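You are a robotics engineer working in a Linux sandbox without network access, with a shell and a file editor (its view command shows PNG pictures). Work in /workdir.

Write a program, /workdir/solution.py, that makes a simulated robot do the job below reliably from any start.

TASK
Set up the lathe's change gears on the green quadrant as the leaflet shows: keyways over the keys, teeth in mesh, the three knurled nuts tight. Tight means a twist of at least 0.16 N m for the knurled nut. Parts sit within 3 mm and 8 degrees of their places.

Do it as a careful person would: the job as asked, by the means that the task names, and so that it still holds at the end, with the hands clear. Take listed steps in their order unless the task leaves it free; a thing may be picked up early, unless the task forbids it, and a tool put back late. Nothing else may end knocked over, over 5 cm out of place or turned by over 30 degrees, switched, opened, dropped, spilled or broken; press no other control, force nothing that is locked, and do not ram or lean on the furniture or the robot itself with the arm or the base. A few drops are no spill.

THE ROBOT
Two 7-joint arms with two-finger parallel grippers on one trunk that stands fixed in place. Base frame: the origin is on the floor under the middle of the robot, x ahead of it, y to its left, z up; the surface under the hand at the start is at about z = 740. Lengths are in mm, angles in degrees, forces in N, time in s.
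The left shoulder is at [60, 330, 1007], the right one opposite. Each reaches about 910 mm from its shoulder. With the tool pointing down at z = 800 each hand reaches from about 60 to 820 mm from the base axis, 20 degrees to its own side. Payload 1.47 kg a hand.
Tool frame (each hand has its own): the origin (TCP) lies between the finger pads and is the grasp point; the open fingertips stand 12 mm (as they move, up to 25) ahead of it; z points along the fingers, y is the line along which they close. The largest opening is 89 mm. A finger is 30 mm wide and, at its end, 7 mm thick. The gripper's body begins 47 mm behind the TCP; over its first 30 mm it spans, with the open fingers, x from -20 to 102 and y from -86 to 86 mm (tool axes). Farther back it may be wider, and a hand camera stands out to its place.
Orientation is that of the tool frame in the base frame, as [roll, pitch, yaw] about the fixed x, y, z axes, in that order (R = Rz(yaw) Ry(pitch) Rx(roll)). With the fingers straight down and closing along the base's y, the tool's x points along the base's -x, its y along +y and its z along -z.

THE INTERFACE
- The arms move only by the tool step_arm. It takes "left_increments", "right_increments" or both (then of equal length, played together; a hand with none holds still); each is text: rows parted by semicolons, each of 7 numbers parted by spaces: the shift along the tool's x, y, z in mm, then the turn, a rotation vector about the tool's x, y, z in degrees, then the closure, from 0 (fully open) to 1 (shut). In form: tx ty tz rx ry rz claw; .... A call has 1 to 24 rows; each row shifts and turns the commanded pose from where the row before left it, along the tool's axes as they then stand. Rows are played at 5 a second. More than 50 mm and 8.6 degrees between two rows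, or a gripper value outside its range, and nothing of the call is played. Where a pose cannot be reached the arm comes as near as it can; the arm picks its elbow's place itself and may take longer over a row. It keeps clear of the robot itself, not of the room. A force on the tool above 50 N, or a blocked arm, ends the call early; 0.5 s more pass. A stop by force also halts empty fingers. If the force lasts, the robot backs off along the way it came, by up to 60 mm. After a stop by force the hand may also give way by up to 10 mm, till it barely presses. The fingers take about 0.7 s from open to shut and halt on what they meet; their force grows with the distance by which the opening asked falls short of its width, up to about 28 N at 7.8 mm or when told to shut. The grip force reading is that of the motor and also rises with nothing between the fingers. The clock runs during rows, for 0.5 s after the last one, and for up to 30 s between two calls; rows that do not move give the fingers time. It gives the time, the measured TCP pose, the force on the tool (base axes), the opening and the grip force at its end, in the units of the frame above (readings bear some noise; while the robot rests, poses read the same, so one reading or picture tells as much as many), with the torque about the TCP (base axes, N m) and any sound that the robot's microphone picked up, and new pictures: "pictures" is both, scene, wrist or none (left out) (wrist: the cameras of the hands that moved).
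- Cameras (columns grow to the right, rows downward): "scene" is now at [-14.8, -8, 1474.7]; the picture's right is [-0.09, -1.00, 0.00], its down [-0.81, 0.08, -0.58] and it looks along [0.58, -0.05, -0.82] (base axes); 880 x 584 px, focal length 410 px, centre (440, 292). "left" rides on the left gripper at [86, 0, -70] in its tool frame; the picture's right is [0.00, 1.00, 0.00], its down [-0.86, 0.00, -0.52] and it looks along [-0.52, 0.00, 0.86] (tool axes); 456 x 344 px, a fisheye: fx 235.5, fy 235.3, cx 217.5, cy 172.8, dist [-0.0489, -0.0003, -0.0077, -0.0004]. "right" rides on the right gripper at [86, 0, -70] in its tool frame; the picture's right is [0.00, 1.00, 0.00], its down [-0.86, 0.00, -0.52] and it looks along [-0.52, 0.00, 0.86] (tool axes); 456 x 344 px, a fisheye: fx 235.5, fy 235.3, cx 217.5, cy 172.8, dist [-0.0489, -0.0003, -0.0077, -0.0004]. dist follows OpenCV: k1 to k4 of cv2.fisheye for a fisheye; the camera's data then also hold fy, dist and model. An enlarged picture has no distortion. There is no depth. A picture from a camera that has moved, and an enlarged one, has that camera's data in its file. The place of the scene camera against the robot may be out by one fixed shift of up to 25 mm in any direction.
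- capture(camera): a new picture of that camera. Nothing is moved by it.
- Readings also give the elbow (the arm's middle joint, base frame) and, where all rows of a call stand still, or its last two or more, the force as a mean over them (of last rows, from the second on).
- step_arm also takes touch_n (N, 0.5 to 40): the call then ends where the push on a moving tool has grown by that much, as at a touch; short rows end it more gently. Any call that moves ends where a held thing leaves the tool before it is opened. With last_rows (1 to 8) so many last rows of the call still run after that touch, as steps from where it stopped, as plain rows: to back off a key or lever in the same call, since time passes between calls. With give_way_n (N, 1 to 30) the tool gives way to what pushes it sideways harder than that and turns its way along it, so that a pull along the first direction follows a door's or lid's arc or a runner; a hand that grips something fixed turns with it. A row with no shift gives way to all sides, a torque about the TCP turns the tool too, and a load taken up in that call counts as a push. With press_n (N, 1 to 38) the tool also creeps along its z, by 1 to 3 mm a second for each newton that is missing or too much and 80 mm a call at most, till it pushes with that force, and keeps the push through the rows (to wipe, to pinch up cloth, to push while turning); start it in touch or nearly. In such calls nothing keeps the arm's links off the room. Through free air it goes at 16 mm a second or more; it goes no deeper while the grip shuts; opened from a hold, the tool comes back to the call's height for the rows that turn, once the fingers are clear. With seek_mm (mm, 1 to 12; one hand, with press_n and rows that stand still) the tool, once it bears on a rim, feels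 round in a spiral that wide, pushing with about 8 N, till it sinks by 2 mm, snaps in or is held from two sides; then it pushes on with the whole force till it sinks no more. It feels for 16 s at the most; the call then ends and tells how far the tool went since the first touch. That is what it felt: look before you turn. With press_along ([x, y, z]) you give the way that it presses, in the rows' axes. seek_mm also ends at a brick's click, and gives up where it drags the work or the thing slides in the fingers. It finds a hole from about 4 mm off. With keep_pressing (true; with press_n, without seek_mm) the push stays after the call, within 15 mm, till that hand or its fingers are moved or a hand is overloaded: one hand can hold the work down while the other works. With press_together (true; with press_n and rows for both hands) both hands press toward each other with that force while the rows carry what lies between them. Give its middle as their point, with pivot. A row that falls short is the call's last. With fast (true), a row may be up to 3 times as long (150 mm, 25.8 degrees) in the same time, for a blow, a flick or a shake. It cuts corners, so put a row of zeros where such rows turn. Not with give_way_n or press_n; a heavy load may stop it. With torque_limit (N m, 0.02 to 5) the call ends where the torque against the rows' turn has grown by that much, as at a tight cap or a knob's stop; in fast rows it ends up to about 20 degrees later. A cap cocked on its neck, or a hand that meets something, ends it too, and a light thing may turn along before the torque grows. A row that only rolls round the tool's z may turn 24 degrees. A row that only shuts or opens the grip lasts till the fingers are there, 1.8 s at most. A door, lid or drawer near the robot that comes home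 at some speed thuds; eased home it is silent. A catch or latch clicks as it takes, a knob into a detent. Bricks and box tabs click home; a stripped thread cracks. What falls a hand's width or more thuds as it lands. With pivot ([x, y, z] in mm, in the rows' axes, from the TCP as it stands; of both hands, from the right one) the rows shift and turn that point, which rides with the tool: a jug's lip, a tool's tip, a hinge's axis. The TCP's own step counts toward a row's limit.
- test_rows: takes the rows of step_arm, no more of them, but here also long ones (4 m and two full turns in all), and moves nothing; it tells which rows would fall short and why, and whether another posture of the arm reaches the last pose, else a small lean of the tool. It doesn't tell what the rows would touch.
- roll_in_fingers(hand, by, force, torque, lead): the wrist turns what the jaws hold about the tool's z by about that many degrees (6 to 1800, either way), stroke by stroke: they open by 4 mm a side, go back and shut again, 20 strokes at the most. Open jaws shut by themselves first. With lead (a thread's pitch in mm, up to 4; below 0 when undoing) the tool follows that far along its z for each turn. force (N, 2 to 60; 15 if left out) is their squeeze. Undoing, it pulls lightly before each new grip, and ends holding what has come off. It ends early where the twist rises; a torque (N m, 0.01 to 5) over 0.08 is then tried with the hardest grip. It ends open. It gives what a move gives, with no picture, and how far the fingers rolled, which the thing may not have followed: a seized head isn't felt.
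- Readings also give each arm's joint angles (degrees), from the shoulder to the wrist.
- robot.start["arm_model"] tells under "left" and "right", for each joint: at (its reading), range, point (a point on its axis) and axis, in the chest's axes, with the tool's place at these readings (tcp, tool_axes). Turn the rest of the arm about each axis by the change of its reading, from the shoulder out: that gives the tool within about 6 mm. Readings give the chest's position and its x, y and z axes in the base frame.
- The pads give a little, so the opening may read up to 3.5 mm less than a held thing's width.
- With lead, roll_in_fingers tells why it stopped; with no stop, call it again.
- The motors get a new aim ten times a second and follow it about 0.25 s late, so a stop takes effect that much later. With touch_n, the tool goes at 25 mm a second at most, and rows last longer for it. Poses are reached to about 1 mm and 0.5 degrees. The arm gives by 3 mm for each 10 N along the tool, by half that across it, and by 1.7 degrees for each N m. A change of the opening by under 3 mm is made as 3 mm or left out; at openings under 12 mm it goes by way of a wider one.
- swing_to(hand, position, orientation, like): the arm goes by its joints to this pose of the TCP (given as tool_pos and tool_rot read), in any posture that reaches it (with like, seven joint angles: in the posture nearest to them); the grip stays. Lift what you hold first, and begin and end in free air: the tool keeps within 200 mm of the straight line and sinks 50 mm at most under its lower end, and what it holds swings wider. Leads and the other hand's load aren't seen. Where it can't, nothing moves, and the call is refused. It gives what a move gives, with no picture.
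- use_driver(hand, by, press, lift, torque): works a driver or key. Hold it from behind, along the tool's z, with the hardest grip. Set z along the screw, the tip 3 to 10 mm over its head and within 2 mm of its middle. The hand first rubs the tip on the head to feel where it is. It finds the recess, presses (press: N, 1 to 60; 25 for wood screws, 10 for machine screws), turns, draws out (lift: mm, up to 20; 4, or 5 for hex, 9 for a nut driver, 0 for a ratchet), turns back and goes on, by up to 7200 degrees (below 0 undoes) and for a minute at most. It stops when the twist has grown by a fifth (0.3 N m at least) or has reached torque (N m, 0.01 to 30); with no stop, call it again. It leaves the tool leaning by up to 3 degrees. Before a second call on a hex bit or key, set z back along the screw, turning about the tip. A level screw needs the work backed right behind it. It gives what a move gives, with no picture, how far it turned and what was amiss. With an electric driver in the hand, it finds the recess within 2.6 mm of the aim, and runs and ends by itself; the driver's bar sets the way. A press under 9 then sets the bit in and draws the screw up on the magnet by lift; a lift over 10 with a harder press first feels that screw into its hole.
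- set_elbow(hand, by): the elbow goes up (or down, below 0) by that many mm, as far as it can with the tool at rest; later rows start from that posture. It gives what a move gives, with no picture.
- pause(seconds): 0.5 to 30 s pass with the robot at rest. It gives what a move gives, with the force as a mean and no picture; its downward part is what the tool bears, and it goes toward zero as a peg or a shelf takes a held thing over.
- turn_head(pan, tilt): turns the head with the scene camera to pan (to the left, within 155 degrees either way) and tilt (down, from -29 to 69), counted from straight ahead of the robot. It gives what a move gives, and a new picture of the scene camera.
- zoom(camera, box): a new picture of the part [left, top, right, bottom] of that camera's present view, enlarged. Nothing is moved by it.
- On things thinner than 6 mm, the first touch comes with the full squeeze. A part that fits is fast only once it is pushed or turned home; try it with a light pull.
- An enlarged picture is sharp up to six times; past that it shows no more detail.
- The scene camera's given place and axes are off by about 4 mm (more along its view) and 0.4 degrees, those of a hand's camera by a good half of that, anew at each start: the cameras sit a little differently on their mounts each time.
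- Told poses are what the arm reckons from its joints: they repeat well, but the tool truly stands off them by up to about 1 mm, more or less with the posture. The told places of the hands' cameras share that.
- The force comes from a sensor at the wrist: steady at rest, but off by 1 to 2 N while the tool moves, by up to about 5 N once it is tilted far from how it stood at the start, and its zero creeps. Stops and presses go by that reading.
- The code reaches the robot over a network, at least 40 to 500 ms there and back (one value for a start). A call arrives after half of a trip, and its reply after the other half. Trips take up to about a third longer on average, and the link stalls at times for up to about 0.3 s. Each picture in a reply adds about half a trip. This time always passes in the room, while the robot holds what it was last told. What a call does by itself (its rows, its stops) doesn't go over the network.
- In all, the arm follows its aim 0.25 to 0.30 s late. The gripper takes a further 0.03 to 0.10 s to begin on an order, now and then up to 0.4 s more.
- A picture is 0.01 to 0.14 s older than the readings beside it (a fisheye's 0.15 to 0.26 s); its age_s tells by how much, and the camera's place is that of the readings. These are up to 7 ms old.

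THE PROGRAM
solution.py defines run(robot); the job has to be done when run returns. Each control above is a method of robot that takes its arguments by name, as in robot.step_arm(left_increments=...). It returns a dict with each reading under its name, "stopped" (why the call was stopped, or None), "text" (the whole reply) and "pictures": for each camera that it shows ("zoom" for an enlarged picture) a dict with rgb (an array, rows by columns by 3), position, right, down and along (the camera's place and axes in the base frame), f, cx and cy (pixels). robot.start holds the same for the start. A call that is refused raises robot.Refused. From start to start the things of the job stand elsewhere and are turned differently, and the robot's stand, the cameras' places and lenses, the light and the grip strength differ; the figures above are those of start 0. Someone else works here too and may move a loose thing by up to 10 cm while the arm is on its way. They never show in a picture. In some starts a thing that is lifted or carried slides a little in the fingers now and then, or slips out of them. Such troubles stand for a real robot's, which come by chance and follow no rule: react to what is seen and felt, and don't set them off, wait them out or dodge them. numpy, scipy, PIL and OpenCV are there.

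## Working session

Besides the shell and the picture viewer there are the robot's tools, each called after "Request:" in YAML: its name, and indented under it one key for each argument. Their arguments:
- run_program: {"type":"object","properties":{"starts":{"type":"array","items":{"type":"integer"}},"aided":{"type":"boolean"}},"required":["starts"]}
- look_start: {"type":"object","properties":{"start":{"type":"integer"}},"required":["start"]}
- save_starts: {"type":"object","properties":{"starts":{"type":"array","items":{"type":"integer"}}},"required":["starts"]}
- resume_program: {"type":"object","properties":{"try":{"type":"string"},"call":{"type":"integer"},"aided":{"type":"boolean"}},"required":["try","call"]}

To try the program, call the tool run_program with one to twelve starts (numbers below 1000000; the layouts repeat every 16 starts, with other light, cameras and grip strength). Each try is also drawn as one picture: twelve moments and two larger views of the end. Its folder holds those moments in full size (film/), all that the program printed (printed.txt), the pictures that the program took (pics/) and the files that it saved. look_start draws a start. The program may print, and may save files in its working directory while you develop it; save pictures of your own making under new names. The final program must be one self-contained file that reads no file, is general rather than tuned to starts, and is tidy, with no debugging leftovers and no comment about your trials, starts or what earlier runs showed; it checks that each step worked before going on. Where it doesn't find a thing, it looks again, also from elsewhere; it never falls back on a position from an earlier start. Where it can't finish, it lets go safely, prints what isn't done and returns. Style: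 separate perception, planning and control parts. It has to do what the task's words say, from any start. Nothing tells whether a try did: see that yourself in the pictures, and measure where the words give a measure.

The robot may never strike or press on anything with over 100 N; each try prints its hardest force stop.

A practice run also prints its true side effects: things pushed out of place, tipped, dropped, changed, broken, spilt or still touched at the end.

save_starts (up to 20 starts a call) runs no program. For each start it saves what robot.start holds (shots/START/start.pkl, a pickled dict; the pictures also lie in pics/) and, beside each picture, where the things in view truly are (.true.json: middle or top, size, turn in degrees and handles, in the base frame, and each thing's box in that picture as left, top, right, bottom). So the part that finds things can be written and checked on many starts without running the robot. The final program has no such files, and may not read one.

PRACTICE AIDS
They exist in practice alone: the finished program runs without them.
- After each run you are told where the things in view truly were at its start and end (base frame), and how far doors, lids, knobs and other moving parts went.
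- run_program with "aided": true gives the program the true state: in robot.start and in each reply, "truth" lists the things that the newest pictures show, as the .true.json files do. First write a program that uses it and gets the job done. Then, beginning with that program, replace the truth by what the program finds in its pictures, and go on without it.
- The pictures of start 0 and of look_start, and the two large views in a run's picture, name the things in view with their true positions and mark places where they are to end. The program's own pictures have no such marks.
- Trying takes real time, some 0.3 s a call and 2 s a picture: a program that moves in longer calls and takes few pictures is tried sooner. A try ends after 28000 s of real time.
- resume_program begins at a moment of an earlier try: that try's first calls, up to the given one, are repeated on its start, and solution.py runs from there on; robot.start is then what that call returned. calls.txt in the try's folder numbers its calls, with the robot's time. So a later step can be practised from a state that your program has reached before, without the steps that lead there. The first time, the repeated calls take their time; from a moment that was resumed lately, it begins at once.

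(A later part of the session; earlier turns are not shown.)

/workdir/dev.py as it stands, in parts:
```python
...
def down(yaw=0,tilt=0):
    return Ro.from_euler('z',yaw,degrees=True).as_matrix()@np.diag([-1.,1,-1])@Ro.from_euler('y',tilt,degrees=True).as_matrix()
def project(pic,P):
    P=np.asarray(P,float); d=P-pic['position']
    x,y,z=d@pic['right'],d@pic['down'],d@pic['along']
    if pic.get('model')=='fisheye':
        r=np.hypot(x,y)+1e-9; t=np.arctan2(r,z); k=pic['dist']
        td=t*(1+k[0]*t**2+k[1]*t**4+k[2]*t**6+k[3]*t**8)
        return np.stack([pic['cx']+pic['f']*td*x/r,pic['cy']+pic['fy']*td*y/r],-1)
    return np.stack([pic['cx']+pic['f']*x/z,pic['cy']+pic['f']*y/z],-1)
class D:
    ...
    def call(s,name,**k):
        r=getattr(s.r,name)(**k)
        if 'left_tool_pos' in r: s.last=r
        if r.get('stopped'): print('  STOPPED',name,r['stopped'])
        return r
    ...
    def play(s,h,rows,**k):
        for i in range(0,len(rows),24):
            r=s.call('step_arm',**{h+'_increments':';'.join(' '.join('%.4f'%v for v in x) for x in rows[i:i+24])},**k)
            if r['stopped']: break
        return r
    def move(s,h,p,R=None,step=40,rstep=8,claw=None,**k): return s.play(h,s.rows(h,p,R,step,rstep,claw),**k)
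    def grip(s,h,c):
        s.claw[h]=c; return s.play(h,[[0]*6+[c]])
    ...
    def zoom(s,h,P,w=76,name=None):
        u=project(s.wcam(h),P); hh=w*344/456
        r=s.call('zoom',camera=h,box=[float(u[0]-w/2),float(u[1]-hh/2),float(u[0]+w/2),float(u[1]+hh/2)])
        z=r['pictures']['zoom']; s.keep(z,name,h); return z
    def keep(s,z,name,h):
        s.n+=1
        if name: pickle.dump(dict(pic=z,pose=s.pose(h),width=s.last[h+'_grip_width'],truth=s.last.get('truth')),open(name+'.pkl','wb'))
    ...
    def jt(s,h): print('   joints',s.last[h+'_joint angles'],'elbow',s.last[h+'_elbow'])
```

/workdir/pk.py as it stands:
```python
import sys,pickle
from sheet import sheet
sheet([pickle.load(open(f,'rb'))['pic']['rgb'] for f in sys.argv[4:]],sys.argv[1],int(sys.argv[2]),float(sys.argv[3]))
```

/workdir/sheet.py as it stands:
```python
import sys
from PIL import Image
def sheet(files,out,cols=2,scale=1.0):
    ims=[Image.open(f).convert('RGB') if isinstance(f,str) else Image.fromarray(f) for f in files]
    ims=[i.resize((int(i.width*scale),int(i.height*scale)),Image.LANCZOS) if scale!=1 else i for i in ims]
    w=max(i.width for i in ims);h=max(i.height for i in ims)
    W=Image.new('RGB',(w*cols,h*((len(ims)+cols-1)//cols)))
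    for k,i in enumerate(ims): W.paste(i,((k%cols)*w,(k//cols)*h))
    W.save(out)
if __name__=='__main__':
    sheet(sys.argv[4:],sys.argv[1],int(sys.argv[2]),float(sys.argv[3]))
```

View /workdir/my/a.png

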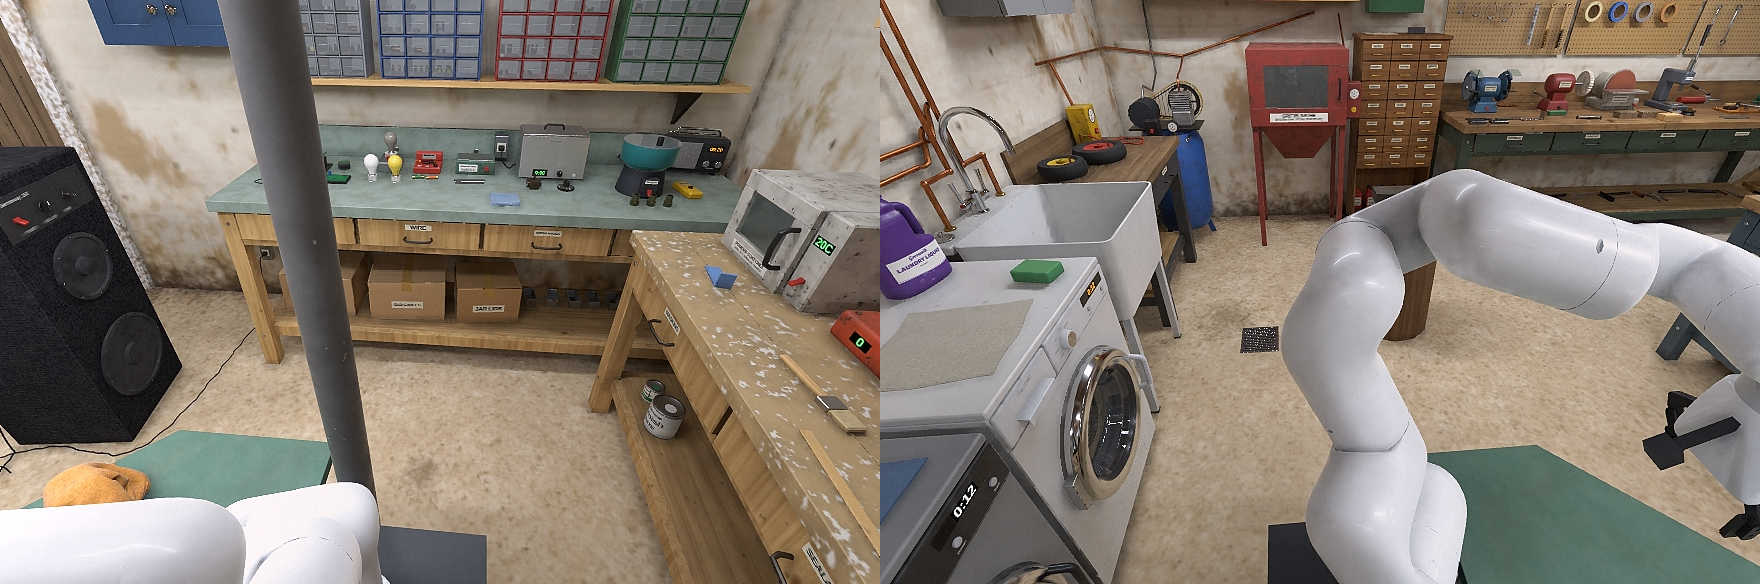

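View /workdir/my/b.png

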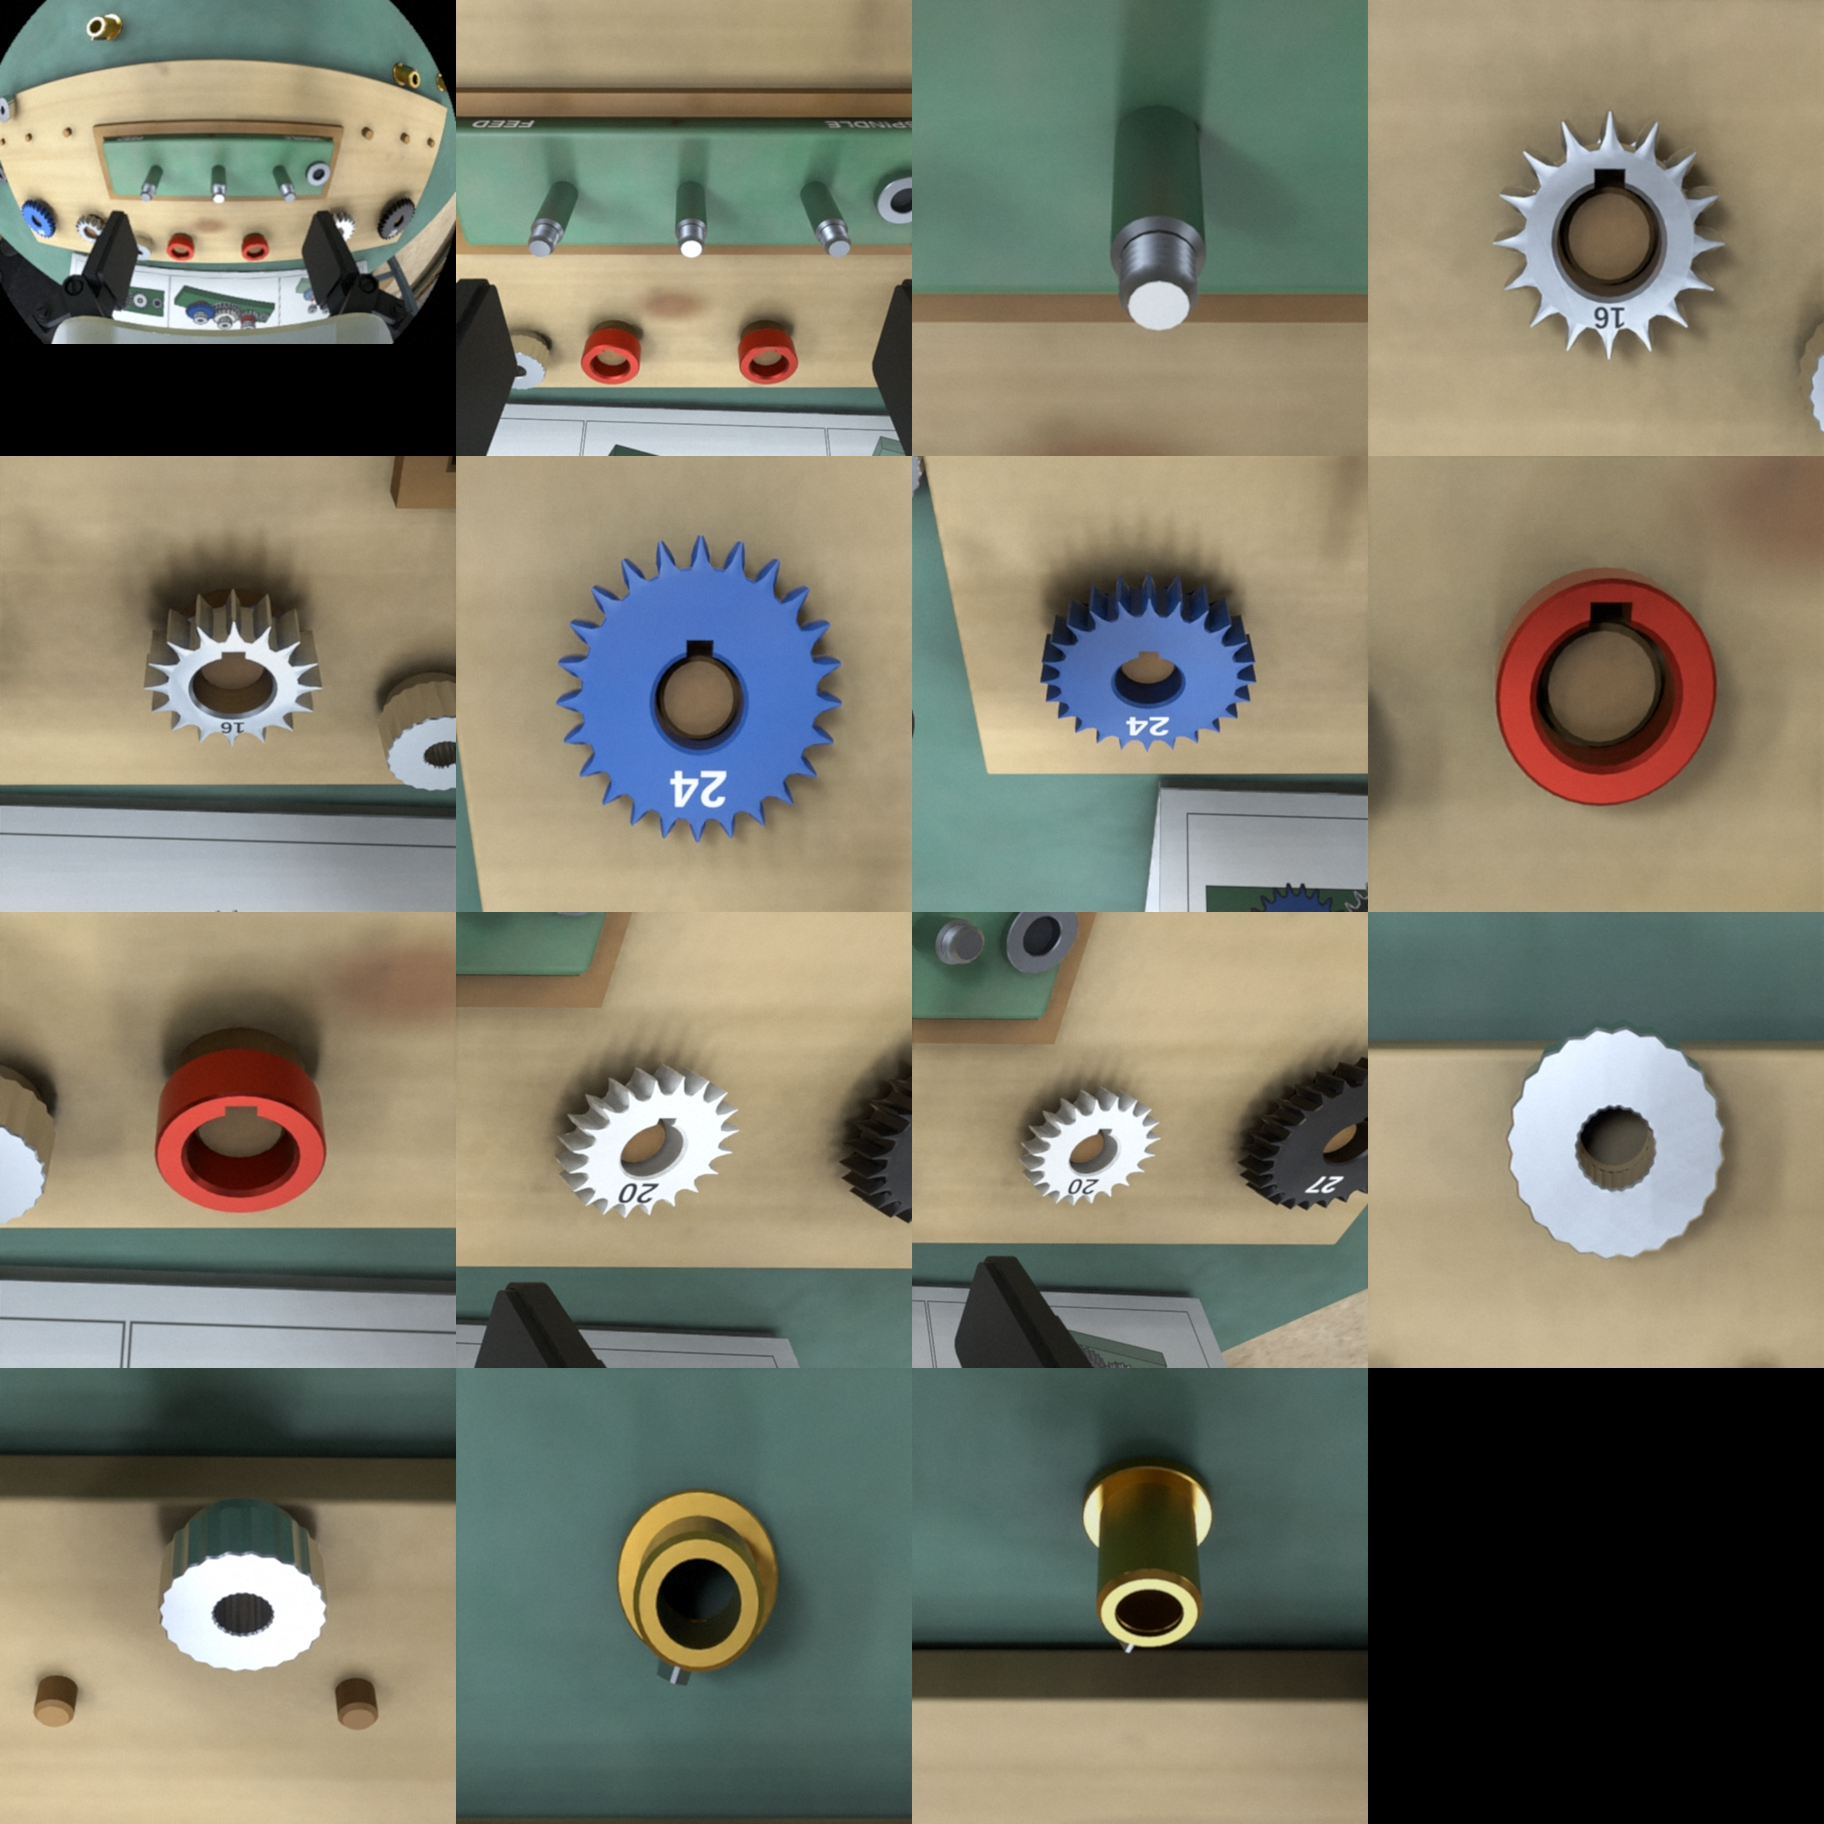

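```bash
cd /workdir; cat > t1.py <<'EOF'
import pickle,numpy as np
from dev import *
def ray(p,u,v):
    d=p['along']+p['right']*(u-p['cx'])/p['f']+p['down']*(v-p['cy'])/p['f']; return d/np.linalg.norm(d)
def az(p,u,v):
    d=ray(p,u,v); return np.degrees(np.arctan2(d[1],d[0]))
p=pickle.load(open('runs/003_start0/room_r.pkl','rb'))['pic']
print(p['position'],[az(p,*a) for a in [(222,0),(310,0),(272,200),(331,200),(318,400),(361,400)]])
for s,pts in [(9,[(1565-880,385),(1760-880,205),(1760-880,275),(1590-880,400)]),(2,[(708,1045-584),(880,968-584),(880,1045-584)]),(4,[(722,435),(880,370)]),(5,[(1605-880,490),(1760-880,450)]),(13,[(1540-880,485),(1760-880,345),(1760-880,405),(1590-880,465)])]:
    p=pickle.load(open(f'shots/{s}/start.pkl','rb'))['pictures']['scene']
    print(s,p['position'],[round(az(p,*a),1) for a in pts])
    
p=pickle.load(open('runs/003_start0/room_r.pkl','rb'))['pic']
for a in [(331,442),(180,431)]:
    d=ray(p,*a); print(p['position']+d*(740-p['position'][2])/d[2])
p=pickle.load(open(f'shots/4/start.pkl','rb'))['pictures']['scene']
for a in [(757,415),(118,431),(167,324),(640,262),(525,185)]:
    d=ray(p,*a); print(p['position']+d*(740-p['position'][2])/d[2])
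EOF
python3 t1.py
```

```text
[ -92.3 -109.1 1508.9] [np.float64(-61.49171481848151), np.float64(-70.4233569403844), np.float64(-61.54321749675011), np.float64(-69.24713764320568), np.float64(-60.93686207884452), np.float64(-68.84367702368361)]
9 [ -14.3  -25.1 1478.7] [np.float64(-74.7), np.float64(-72.5), np.float64(-77.8), np.float64(-79.0)]
2 [  -9.4   -7.5 1480.7] [np.float64(-66.8), np.float64(-70.1), np.float64(-76.8)]
4 [ -10.8   -2.  1478.9] [np.float64(-67.2), np.float64(-69.3)]
5 [  -9.3    1.9 1480.6] [np.float64(-70.7), np.float64(-73.0)]
13 [  -6.6   -7.5 1484.4] [np.float64(-66.8), np.float64(-67.9), np.float64(-72.8), np.float64(-68.7)]
[ 188.65113884 -623.96363468  740.        ]
[ 528.44861336 -621.48438179  740.        ]
[ 250.61055246 -622.65907093  740.        ]
[247.26064117 601.00081737 740.        ]
[488.66789577 607.63735389 740.        ]
[ 653.67388347 -532.28315603  740.        ]
[ 980.49594688 -286.68371183  740.        ]
```

```bash
cd /workdir; cat >> dev.py <<'EOF'

def rotm(a,t):
    K=np.array([[0,-a[2],a[1]],[a[2],0,-a[0]],[-a[1],a[0],0]]); return np.eye(3)+math.sin(t)*K+(1-math.cos(t))*K@K
class Kin:
    def __init__(s,start,h):
        m=start['arm_model'][h]; s.h=h; s.q0=np.array(m['at']); s.rng=np.array(m['range']); c=np.array(start['chest position'])
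        s.pt=np.array(m['point'])+c; s.ax=np.array(m['axis']); s.ax/=np.linalg.norm(s.ax,axis=1)[:,None]
        s.tcp=np.array(m['tcp'])+c; s.R0=Ro.from_matrix(np.array(m['tool_axes']).T).as_matrix()
    def fk(s,q):
        R=np.eye(3); t=np.zeros(3); P=[];A=[]
        for i in range(7):
            P.append(R@s.pt[i]+t); A.append(R@s.ax[i])
            Ri=rotm(s.ax[i],math.radians(q[i]-s.q0[i])); t=t+R@(s.pt[i]-Ri@s.pt[i]); R=R@Ri
        return R@s.tcp+t,R@s.R0,np.array(P),np.array(A)
    def ik(s,p,R,j3=0):
        p=np.asarray(p,float); F=p-247*R[:,2]-s.pt[0]; az=math.degrees(math.atan2(F[1],F[0]))
        q=np.array([az*s.ax[0][2],10,j3,100,0,70,0.])
        _,Rq,_,A=s.fk(q); q[6]=math.degrees(math.atan2(np.cross(Rq[:,0],R[:,0])@A[6],Rq[:,0]@R[:,0]))
        free=[0,1,3,4,5,6]
        for it in range(40):
            pq,Rq,P,A=s.fk(q); e=np.r_[p-pq,200*Ro.from_matrix(R@Rq.T).as_rotvec()]
            if np.linalg.norm(e)<0.3: break
            J=np.r_[np.cross(A,pq-P).T,200*A.T][:,free]
            dq=np.degrees(np.linalg.solve(J.T@J+25*np.eye(6),J.T@e)); q[free]+=dq/max(1,np.abs(dq).max()/20)
        q[6]=(q[6]+180)%360-180
        return q,np.linalg.norm(e)
def rpy(R): return [float(v) for v in Ro.from_matrix(R).as_euler('xyz',degrees=True)]
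def swing(d,h,p,R):
    k=Kin(d.r.start,h) if not hasattr(d,'kin') else d.kin[h]
    q,e=k.ik(p,R); t=d.last['time']; t0=time.time()
    try:
        r=d.call('swing_to',hand=h,position=[float(v) for v in p],orientation=rpy(R),like=[float(v) for v in q])
    except Exception as ex:
        print('  refused',ex,q.round(),e); return None
    print('  swing',np.round(p),'want',q.round(),'%.1f'%e,'got',d.last[h+'_joint angles'],'dt %.1f real %.1f'%(d.last['time']-t,time.time()-t0))
    return r
EOF
cat > t1.py <<'EOF'
from dev import *
st=pickle.load(open('shots/0/start.pkl','rb'))
for h in ('left','right'):
    k=Kin(st,h); p,R,P,A=k.fk(np.zeros(7)); print(h,p.round(1),R.round(2),P.round(1),A.round(2),sep='\n')
k=Kin(st,'right')
print(k.fk([-58.6, -90.2, 77.0, 144.4, 79.4, 97.8, 156.3])[:2])
for p,y,t in [([540,-20,800],0,0),([540,-20,800],-90,0),([540,-20,800],90,0),([640,24,800],-90,0),([710,-7,780],0,0),([400,-100,770],0,60),([400,-100,770],180,60),([400,-100,770],-90,60),([400,-100,770],90,60),([400,-100,770],180,-30)]:
    q,e=k.ik(p,down(y,t)); print(p,y,t,q.round(),round(e,1),down(y,t)[:,2].round(2),down(y,t)[:,0].round(2))
EOF
python3 t1.py
```

```text
left
[ -40.9  329.9 1889. ]
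[[-1. -0.  0.]
 [ 0. -1. -0.]
 [ 0. -0.  1.]]
[[  60.   329.9 1006.7]
 [  60.   329.9 1006.7]
 [  60.   329.9 1299.8]
 [ 112.5  329.8 1299.7]
 [  35.   329.9 1642.2]
 [  35.   329.9 1642.2]
 [ -41.   329.9 1739.2]]
[[ 0.  0. -1.]
 [-0.  1.  0.]
 [ 0.  0. -1.]
 [-0.  1.  0.]
 [ 0.  0. -1.]
 [-0.  1.  0.]
 [-0.  0. -1.]]
right
[ -41.  -330.2 1888.9]
[[-1. -0. -0.]
 [ 0. -1. -0.]
 [-0. -0.  1.]]
[[  60.  -330.1 1006.7]
 [  60.  -330.1 1006.7]
 [  60.  -330.1 1299.7]
 [ 112.6 -330.1 1299.7]
 [  35.  -330.2 1642.1]
 [  35.  -330.2 1642.1]
 [ -41.1 -330.2 1739.1]]
[[ 0.  0.  1.]
 [ 0.  1.  0.]
 [-0.  0.  1.]
 [-0.  1.  0.]
 [-0. -0.  1.]
 [-0.  1.  0.]
 [-0. -0.  1.]]
(array([ 359.76026279, -149.76403264,  830.37750144]), array([[-9.99997300e-01, -1.98787303e-04, -2.31524479e-03],
       [-1.97499212e-04,  9.99999826e-01, -5.56566926e-04],
       [ 2.31535502e-03, -5.56108164e-04, -9.99997165e-01]]))
[540, -20, 800] 0 0 [  33.   31.    0.  103.   -0.   46. -147.] 0.1 [ 0.  0. -1.] [-1.  0.  0.]
[540, -20, 800] -90 0 [ 33.  31.   0. 103.  -0.  46. -57.] 0.1 [ 0.  0. -1.] [-0.  1.  0.]
[540, -20, 800] 90 0 [ 33.  31.   0. 103.  -0.  46. 123.] 0.1 [ 0.  0. -1.] [-0. -1.  0.]
[640, 24, 800] -90 0 [ 31.  53.   0.  65.  -0.  62. -59.] 0.0 [ 0.  0. -1.] [-0.  1.  0.]
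[710, -7, 780] 0 0 [  26.   79.    0.   22.   -0.   79. -154.] 0.9 [ 0.  0. -1.] [-1.  0.  0.]
[400, -100, 770] 0 60 [  22.   52.    0.   84.   19.  102. -164.] 0.0 [-0.87  0.   -0.5 ] [-0.5   0.    0.87]
[400, -100, 770] 180 60 [  53.   14.    0.  154. -121.   53.  168.] 0.0 [ 0.87 -0.   -0.5 ] [ 0.5  -0.    0.87]
[400, -100, 770] -90 60 [   9.   20.    0.  144.   90.   59. -161.] 0.0 [-0.    0.87 -0.5 ] [-0.    0.5   0.87]
[400, -100, 770] 90 60 [ 53.  45.   0.  98. -32.  91. 158.] 0.0 [-0.   -0.87 -0.5 ] [-0.   -0.5   0.87]
[400, -100, 770] 180 -30 [ 27.  27.   0. 115.  15.  66.  18.] 0.1 [-0.5   0.   -0.87] [ 0.87 -0.   -0.5 ]
```

```bash
cd /workdir; cat > solution.py <<'EOF'
import sys; sys.path.insert(0,'/workdir')
from dev import *
def szoom(d,P,w,name):
    c=d.cam['scene']; u=project(c,P); hh=w*584/880
    r=d.call('zoom',camera='scene',box=[float(u[0]-w/2),float(u[1]-hh/2),float(u[0]+w/2),float(u[1]+hh/2)]); d.keep(r['pictures']['zoom'],name,'right')
def run(robot):
    d=D(robot); h='right'
    swing(d,'left',[400,260,1020],down(40)); d.st('left')
    swing(d,h,[420,-200,950],down(-90)); d.st(h)
    r=d.call('turn_head',pan=-75,tilt=25); d.keep(r['pictures']['scene'],'room_r',h)
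    swing(d,h,[420,-200,950],down(45,40)); d.st(h)
    r=d.call('capture',camera=h); d.keep(r['pictures'][h],'post_w',h)
    r=d.call('turn_head',pan=-10,tilt=55); d.cam['scene']=r['pictures']['scene']
    for yaw in (0,-90):
      swing(d,h,[380,-60,900],down(yaw)); d.st(h)
      for c in (0,0.7):
        d.grip(h,c)
        szoom(d,[380,-60,980],260,'hand_%d_%d'%(yaw,c*10))
    for yaw,tilt in ((-90,0),(0,-30)):
      swing(d,h,[380,-60,900],down(yaw,tilt)); d.st(h)
    swing(d,h,[380,-100,850],down(-90,60)); d.st(h); szoom(d,[380,-160,900],260,'hand_tilt')
    swing(d,h,[380,-100,800],down(0)); d.st(h)
    for c in (0,0.3,0.5,0.65,0.8,1.0):
        d.move(h,[380,-100,772],down(0),claw=c); d.grip(h,c); d.st(h,'above %.2f'%c)
        if c in (0.3,0.65,0.8,1.0): d.zoom(h,[380,-100,765],w=150,name='fing%d'%(c*100))
        r=d.move(h,[380,-100,748],down(0),step=1.5,touch_n=3); d.st(h,'touch')
        if c==0: print(r['text'])
        d.call('pause',seconds=0.5); d.st(h,'after')
    d.play(h,[[0,0,1,0,0,0,1]]); d.st(h,'1 more')
    d.play(h,[[0,0,1,0,0,0,1]]); d.st(h,'1 more')
    d.play(h,[[0,0,1,0,0,0,1]]); d.st(h,'1 more')
    d.move(h,[380,-100,800],down(0)); d.st(h)
    for P,y in (([590,-20,850],0),([590,-20,850],-90),([655,-225,850],-90),([450,-350,850],-90),([700,0,850],-90),([450,0,850],60)):
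        d.move(h,P,down(y)); d.st(h,str(P)); d.jt(h)
        d.move(h,P,down(y)); d.st(h)
    r=d.call('set_elbow',hand=h,by=200); print(r['text'])
EOF
```

```text
(no output)
```

Request:
run_program:
  starts: [3]

```text
start 3: the program ran to its end; ended at 109 s after 66 calls; force stops 0; side effects: none; picture: runs/004_start3/film.png
truly, at the start (base frame, mm): keyed bush middle [538.0, 57.0, 766.0], turned 72.0 degrees; keyed bush middle [497.0, 210.0, 752.0], turned 49.0 degrees; keyed bush middle [529.0, -45.0, 766.0], turned 41.0 degrees; small steel gear middle [660.0, -145.0, 766.0], turned -90.0 degrees; large iron gear middle [655.0, 185.0, 766.0], turned -90.0 degrees; white nylon gear middle [660.0, 95.0, 766.0], turned -90.0 degrees; blue nylon gear middle [655.0, -225.0, 766.0], turned -90.0 degrees; spacer collar middle [677.0, 15.0, 766.0], turned -90.0 degrees; spacer collar middle [677.0, -55.0, 766.0], turned -90.0 degrees; knurled nut middle [730.0, -104.0, 752.0], turned 92.0 degrees; knurled nut middle [603.0, -221.0, 761.0], turned 95.0 degrees; knurled nut middle [471.0, -194.0, 747.0], turned -22.0 degrees; gear quadrant middle [590.0, -20.0, 777.0], turned -90.0 degrees; change gears kit board middle [615.0, -20.0, 752.0], turned -90.0 degrees; orange t-shirt middle [584.0, -422.0, 777.0], its own corners (two of the hem, then the upper outer ends) [[513.0, -421.0, 741.0], [583.0, -408.0, 742.0], [636.0, -511.0, 741.0], [535.0, -347.0, 742.0]], the middle of its top edge [673.0, -433.0, 745.0], 18% lying open
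truly, at the end (base frame, mm): keyed bush middle [538.0, 57.0, 766.0], turned 72.0 degrees; keyed bush middle [497.0, 210.0, 752.0], turned 49.0 degrees; keyed bush middle [529.0, -45.0, 766.0], turned 41.0 degrees; small steel gear middle [660.0, -145.0, 766.0], turned -90.0 degrees; large iron gear middle [655.0, 185.0, 766.0], turned -90.0 degrees; white nylon gear middle [660.0, 95.0, 766.0], turned -90.0 degrees; blue nylon gear middle [655.0, -225.0, 766.0], turned -90.0 degrees; spacer collar middle [677.0, 15.0, 766.0], turned -90.0 degrees; spacer collar middle [677.0, -55.0, 766.0], turned -90.0 degrees; knurled nut middle [730.0, -104.0, 752.0], turned 92.0 degrees; knurled nut middle [603.0, -221.0, 761.0], turned 95.0 degrees; knurled nut middle [471.0, -194.0, 747.0], turned -22.0 degrees; gear quadrant middle [590.0, -20.0, 777.0], turned -90.0 degrees; change gears kit board middle [615.0, -20.0, 752.0], turned -90.0 degrees; gear train leaflet middle [864.0, -17.0, 873.0], turned -88.0 degrees
 joints [31.4, 34.9, -1.2, 87.9, 1.0, 57.7, -150.2] elbow [239.8, -220.9, 1216.9]
 t 85.4 [589.8, -21.1, 849.6] [-179.8, 0.2, 180.0] F [-0.2, 0.1, 0.0] M [-0.01, -0.03, 0.01] w 0.0 22.2
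[590, -20, 850] t 88.6 [590.3, -18.8, 849.6] [179.9, -0.3, 90.0] F [-0.1, 0.0, -0.1] M [0.01, -0.01, 0.01] w 0.0 22.5
   joints [43.7, 35.6, -17.0, 88.6, 11.9, 57.3, -66.8] elbow [224.1, -195.0, 1216.0]
 t 89.5 [590.0, -19.7, 850.3] [179.9, -0.3, 90.2] F [0.0, 0.1, -0.1] M [-0.01, 0.01, 0.0] w 0.0 22.9
[655, -225, 850] t 92.3 [654.2, -224.1, 850.7] [-180.0, 0.2, 89.9] F [-0.1, 0.0, -0.1] M [0.01, -0.02, 0.0] w 0.0 22.3
   joints [26.4, 34.0, -20.2, 91.6, 13.1, 56.8, -87.8] elbow [250.9, -255.0, 1222.0]
 t 94.1 [655.9, -226.4, 850.8] [-180.0, 0.2, 89.9] F [-0.3, 0.1, -0.2] M [-0.01, -0.04, 0.0] w 0.0 22.4
[450, -350, 850] t 96.4 [449.6, -350.2, 849.9] [-179.8, 0.1, 89.9] F [-0.3, 0.1, 0.0] M [-0.01, -0.05, 0.01] w 0.0 22.5
   joints [23.9, -4.7, -26.9, 142.9, -3.4, 41.6, -90.3] elbow [89.8, -343.1, 1303.1]
 t 97.4 [451.1, -350.3, 850.0] [-179.8, -0.4, 90.4] F [-0.1, 0.1, -0.3] M [-0.02, -0.03, 0.0] w 0.0 22.1
[700, 0, 850] t 100.8 [698.9, -1.2, 849.6] [179.9, 0.2, 90.1] F [-0.3, 0.0, -0.8] M [0.0, -0.06, 0.0] w 0.0 22.6
   joints [29.6, 71.5, -11.0, 24.1, 10.3, 84.8, -64.9] elbow [321.0, -192.9, 1051.0]
 t 101.7 [699.2, -1.5, 850.0] [179.8, 0.2, 89.6] F [0.0, 0.0, -0.3] M [0.0, 0.0, 0.01] w 0.0 22.3
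[450, 0, 850] t 106.4 [449.5, -0.8, 849.1] [-179.8, 0.1, -119.7] F [-0.1, 0.0, -0.1] M [0.01, -0.02, 0.0] w 0.0 22.8
   joints [-17.2, 32.4, 63.7, 115.4, -36.3, 54.7, -175.0] elbow [243.1, -337.1, 1242.0]
 t 107.4 [450.7, -0.1, 850.2] [179.7, -0.1, -119.8] F [0.1, 0.1, 0.1] M [0.0, 0.0, 0.0] w 0.0 22.6
time: 108.5
left_tool_pos: [399.8, 259.8, 1020.1]
left_tool_rot: [-180.0, 0.2, -140.0]
left_wrist_force: [-0.2, -0.3, -0.1]
left_moment: [0.06, -0.02, 0.0]
left_grip_width: 88.8
left_grasp_force: 0.1
left_joint angles: [12.9, -25.7, -0.9, 132.8, -0.6, 72.7, -127.8]
left_elbow: [-17.0, 348.9, 1293.9]
right_tool_pos: [450.7, -0.2, 850.2]
right_tool_rot: [179.7, -0.1, -119.8]
right_wrist_force: [-0.1, 0.0, -0.1]
right_moment: [0.0, -0.02, 0.0]
right_grip_width: 0.0
right_grasp_force: 22.9
right_joint angles: [-17.9, 33.9, 64.9, 114.5, -37.2, 56.1, -174.5]
right_elbow: [248.1, -340.9, 1237.9]
right hand out of reach, approached as far as the arm can: row 1
chest position: [-0.0, -0.1, 1006.9]
chest axes: [[1.0, 0.0, 0.0], [0.0, 1.0, 0.0], [0.0, 0.0, 1.0]]
head pan, tilt: [-10.0, 54.9]
```

```bash
cd /workdir; R=$(ls -d runs/*|tail -1); grep -v -E "^(left|right|chest|head)" $R/printed.txt | cut -c1-220;  python3 pk.py my/a.png 3 0.7 $R/{room_r,post_w,hand_0_0,hand_0_7,hand_-90_0,hand_-90_7,hand_tilt}.pkl; python3 pk.py my/b.png 4 1 $R/fing*.pkl
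```

```text
  swing [ 400  260 1020] want [  12.  -26.    0.  133.   -0.   73. -128.] 0.0 got [12.8, -25.8, -0.8, 132.9, -0.6, 72.7, -127.7] dt 1.6 real 1.4
 t 1.6 [399.5, 260.1, 1020.2] [-180.0, 0.2, -139.9] F [-0.1, -0.2, 0.1] M [0.03, -0.02, -0.01] w 88.8 0.0
  swing [ 420 -200  950] want [ 20. -16.   0. 136.   0.  60. -70.] 0.1 got [22.1, -15.3, -2.0, 135.7, -0.7, 59.8, -69.6] dt 2.6 real 2.4
 t 4.2 [420.1, -199.5, 950.0] [-179.9, 0.1, 90.0] F [-0.1, -0.1, 0.1] M [0.0, -0.01, 0.01] w 88.8 0.1
  swing [ 420 -200  950] want [ 27.  16.   0. 101. -11. 101. 164.] 0.3 got [28.1, 15.8, -0.7, 101.5, -11.1, 100.9, 164.2] dt 5.7 real 5.3
 t 12.1 [419.8, -199.7, 949.5] [180.0, -39.8, -135.2] F [-1.5, -2.1, 0.6] M [0.28, -0.21, -0.04] w 88.8 0.1
  swing [380 -60 900] want [  40.   -5.    0.  134.    0.   51. -140.] 0.0 got [32.3, -4.7, 7.7, 133.8, 1.0, 51.0, -140.5] dt 7.0 real 6.3
 t 21.5 [379.5, -59.3, 900.2] [180.0, -0.2, 180.0] F [0.0, 0.0, 0.0] M [0.0, 0.0, 0.0] w 88.8 0.0
  swing [380 -60 900] want [ 40.  -5.   0. 134.   0.  51. -50.] 0.0 got [37.3, -4.7, 2.8, 133.9, 0.4, 50.8, -50.0] dt 3.2 real 2.3
 t 27.4 [379.8, -59.8, 900.2] [-180.0, -0.1, 89.8] F [-0.1, -0.1, 0.0] M [0.02, -0.01, 0.0] w 26.8 0.1
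  swing [380 -60 900] want [ 40.  -5.   0. 134.   0.  51. -50.] 0.0 got [37.3, -4.8, 2.8, 133.9, 0.4, 50.8, -50.0] dt 1.4 real 1.0
 t 31.9 [379.7, -59.8, 900.2] [-180.0, -0.1, 89.9] F [0.0, 0.0, 0.1] M [0.0, 0.0, 0.0] w 26.4 0.0
  swing [380 -60 900] want [ 46. -14.   0. 151. -46.  30. -96.] 0.0 got [44.0, -14.2, 1.9, 150.6, -45.0, 29.7, -97.4] dt 1.8 real 1.6
 t 33.7 [379.3, -59.9, 899.8] [-179.7, 29.8, -179.6] F [0.1, 2.0, -0.2] M [-0.25, 0.01, -0.14] w 26.4 0.1
  swing [ 380 -100  850] want [  10.    1.    0.  152.   84.   59. -148.] 0.0 got [18.4, 1.5, -8.6, 151.4, 83.7, 59.4, -148.5] dt 3.5 real 3.4
 t 37.2 [380.7, -99.6, 850.1] [-180.0, -60.1, 89.9] F [0.4, 0.5, -0.4] M [0.0, 0.03, 0.05] w 26.4 0.1
  swing [ 380 -100  800] want [  36.    4.    0.  144.   -0.   32. -144.] 0.0 got [32.7, 3.6, 3.0, 144.5, -0.6, 31.9, -143.8] dt 3.0 real 2.4
 t 40.2 [379.0, -100.1, 799.4] [-179.9, 0.1, 180.0] F [-0.7, -0.4, -0.4] M [0.06, -0.07, 0.01] w 26.4 0.1
above 0.00 t 42.7 [381.1, -100.2, 772.9] [179.9, -0.1, 180.0] F [-0.2, 0.1, 0.1] M [-0.02, -0.03, 0.01] w 88.8 0.1
  STOPPED step_arm stopped in row 16 (right hand): the force on the tool changed by as much as was asked; the commanded pose now lies on the row's line, as far along as the tool got
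touch t 46.6 [380.3, -99.4, 752.2] [179.9, -0.1, 180.0] F [0.2, 0.1, 0.5] M [0.01, 0.0, 0.02] w 88.8 0.0
time: 46.6
stopped in row 16 (right hand): the force on the tool changed by as much as was asked; the commanded pose now lies on the row's line, as far along as the tool got
after t 47.9 [380.2, -99.6, 752.2] [179.9, -0.1, 180.0] F [0.0, -0.2, 0.3] M [0.02, -0.01, 0.01] w 88.8 0.0
above 0.30 t 49.8 [379.4, -100.0, 771.6] [180.0, 0.0, -180.0] F [-0.2, 0.0, 0.0] M [0.01, -0.03, 0.0] w 61.9 0.1
  STOPPED step_arm stopped in row 10 (right hand): the force on the tool changed by as much as was asked; the commanded pose now lies on the row's line, as far along as the tool got
touch t 52.9 [379.4, -100.0, 760.5] [180.0, 0.0, 179.9] F [0.1, -0.1, 0.1] M [0.03, 0.01, 0.0] w 61.9 0.1
after t 54.1 [379.4, -100.0, 760.5] [180.0, 0.0, -180.0] F [0.0, -0.1, 0.1] M [0.03, 0.01, 0.0] w 61.9 0.1
above 0.50 t 56.6 [379.4, -100.1, 771.2] [180.0, 0.0, -180.0] F [-0.2, -0.1, -0.2] M [0.03, -0.03, 0.01] w 43.9 0.0
  STOPPED step_arm stopped in row 8 (right hand): the force on the tool changed by as much as was asked; the commanded pose now lies on the row's line, as far along as the tool got
touch t 59.0 [380.0, -100.2, 763.5] [180.0, -0.1, -180.0] F [-0.2, 0.1, 0.1] M [-0.02, -0.04, 0.01] w 43.9 0.1
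after t 60.2 [379.9, -100.2, 763.5] [180.0, 0.0, -180.0] F [-0.2, -0.1, 0.0] M [0.01, -0.03, 0.01] w 43.9 0.1
above 0.65 t 62.7 [380.1, -100.2, 771.8] [180.0, 0.0, -180.0] F [-0.2, -0.2, -0.1] M [0.03, -0.02, 0.0] w 30.8 0.1
  STOPPED step_arm stopped in row 7 (right hand): the force on the tool changed by as much as was asked; the commanded pose now lies on the row's line, as far along as the tool got
touch t 65.2 [380.4, -99.9, 764.7] [180.0, -0.1, -180.0] F [0.0, 0.0, 0.2] M [0.0, -0.02, 0.01] w 30.8 0.0
after t 66.5 [380.3, -100.0, 764.7] [180.0, 0.0, -180.0] F [-0.1, -0.1, 0.1] M [0.01, -0.01, 0.01] w 30.8 0.1
above 0.80 t 68.4 [380.1, -100.5, 771.8] [180.0, 0.0, -180.0] F [-0.2, 0.0, -0.1] M [0.0, -0.02, 0.0] w 18.0 0.1
  STOPPED step_arm stopped in row 7 (right hand): the force on the tool changed by as much as was asked; the commanded pose now lies on the row's line, as far along as the tool got
touch t 70.9 [379.7, -100.3, 764.9] [180.0, -0.1, -180.0] F [-0.2, 0.1, 0.1] M [-0.01, -0.03, 0.01] w 18.0 0.1
after t 72.1 [379.7, -100.3, 764.9] [180.0, 0.0, -180.0] F [-0.1, 0.0, -0.1] M [0.0, -0.02, 0.0] w 18.0 0.1
above 1.00 t 74.6 [380.0, -99.7, 771.9] [180.0, -0.1, -180.0] F [-0.2, 0.2, -0.2] M [-0.03, -0.03, 0.0] w 0.0 22.6
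  STOPPED step_arm stopped in row 8 (right hand): the force on the tool changed by as much as was asked; the commanded pose now lies on the row's line, as far along as the tool got
touch t 77.3 [380.0, -99.5, 764.0] [180.0, 0.0, -180.0] F [0.0, 0.0, 0.5] M [0.0, -0.01, 0.01] w 0.0 22.5
after t 78.5 [379.8, -99.6, 764.0] [180.0, -0.1, -180.0] F [-0.1, -0.1, 0.1] M [0.01, -0.01, 0.0] w 0.0 23.1
1 more t 79.5 [379.9, -99.5, 764.0] [180.0, 0.0, -180.0] F [-0.9, -0.6, 2.9] M [-0.02, 0.01, -0.01] w 0.0 22.8
1 more t 80.5 [379.9, -99.5, 764.0] [180.0, -0.1, -180.0] F [-1.8, -1.2, 5.3] M [-0.03, 0.02, 0.01] w 0.0 22.9
1 more t 81.4 [379.9, -99.5, 764.0] [180.0, -0.1, -180.0] F [-2.6, -2.0, 7.9] M [-0.04, 0.06, 0.0] w 0.0 22.9
 t 82.4 [379.5, -100.9, 796.4] [-179.9, 0.5, 179.9] F [-0.3, 0.0, -0.2] M [0.0, -0.04, 0.0] w 0.0 22.4
[590, -20, 850] t 84.4 [590.3, -18.6, 850.0] [-179.9, -0.4, 180.0] F [0.3, 0.2, -0.1] M [-0.03, 0.03, 0.0] w 0.0 22.8
   joints [31.4, 34.9, -1.2, 87.9, 1.0, 57.7, -150.2] elbow [239.8, -220.9, 1216.9]
 t 85.4 [589.8, -21.1, 849.6] [-179.8, 0.2, 180.0] F [-0.2, 0.1, 0.0] M [-0.01, -0.03, 0.01] w 0.0 22.2
[590, -20, 850] t 88.6 [590.3, -18.8, 849.6] [179.9, -0.3, 90.0] F [-0.1, 0.0, -0.1] M [0.01, -0.01, 0.01] w 0.0 22.5
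   joints [43.7, 35.6, -17.0, 88.6, 11.9, 57.3, -66.8] elbow [224.1, -195.0, 1216.0]
 t 89.5 [590.0, -19.7, 850.3] [179.9, -0.3, 90.2] F [0.0, 0.1, -0.1] M [-0.01, 0.01, 0.0] w 0.0 22.9
[655, -225, 850] t 92.3 [654.2, -224.1, 850.7] [-180.0, 0.2, 89.9] F [-0.1, 0.0, -0.1] M [0.01, -0.02, 0.0] w 0.0 22.3
   joints [26.4, 34.0, -20.2, 91.6, 13.1, 56.8, -87.8] elbow [250.9, -255.0, 1222.0]
 t 94.1 [655.9, -226.4, 850.8] [-180.0, 0.2, 89.9] F [-0.3, 0.1, -0.2] M [-0.01, -0.04, 0.0] w 0.0 22.4
[450, -350, 850] t 96.4 [449.6, -350.2, 849.9] [-179.8, 0.1, 89.9] F [-0.3, 0.1, 0.0] M [-0.01, -0.05, 0.01] w 0.0 22.5
   joints [23.9, -4.7, -26.9, 142.9, -3.4, 41.6, -90.3] elbow [89.8, -343.1, 1303.1]
 t 97.4 [451.1, -350.3, 850.0] [-179.8, -0.4, 90.4] F [-0.1, 0.1, -0.3] M [-0.02, -0.03, 0.0] w 0.0 22.1
[700, 0, 850] t 100.8 [698.9, -1.2, 849.6] [179.9, 0.2, 90.1] F [-0.3, 0.0, -0.8] M [0.0, -0.06, 0.0] w 0.0 22.6
   joints [29.6, 71.5, -11.0, 24.1, 10.3, 84.8, -64.9] elbow [321.0, -192.9, 1051.0]
 t 101.7 [699.2, -1.5, 850.0] [179.8, 0.2, 89.6] F [0.0, 0.0, -0.3] M [0.0, 0.0, 0.01] w 0.0 22.3
[450, 0, 850] t 106.4 [449.5, -0.8, 849.1] [-179.8, 0.1, -119.7] F [-0.1, 0.0, -0.1] M [0.01, -0.02, 0.0] w 0.0 22.8
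   joints [-17.2, 32.4, 63.7, 115.4, -36.3, 54.7, -175.0] elbow [243.1, -337.1, 1242.0]
 t 107.4 [450.7, -0.1, 850.2] [179.7, -0.1, -119.8] F [0.1, 0.1, 0.1] M [0.0, 0.0, 0.0] w 0.0 22.6
time: 108.5
```

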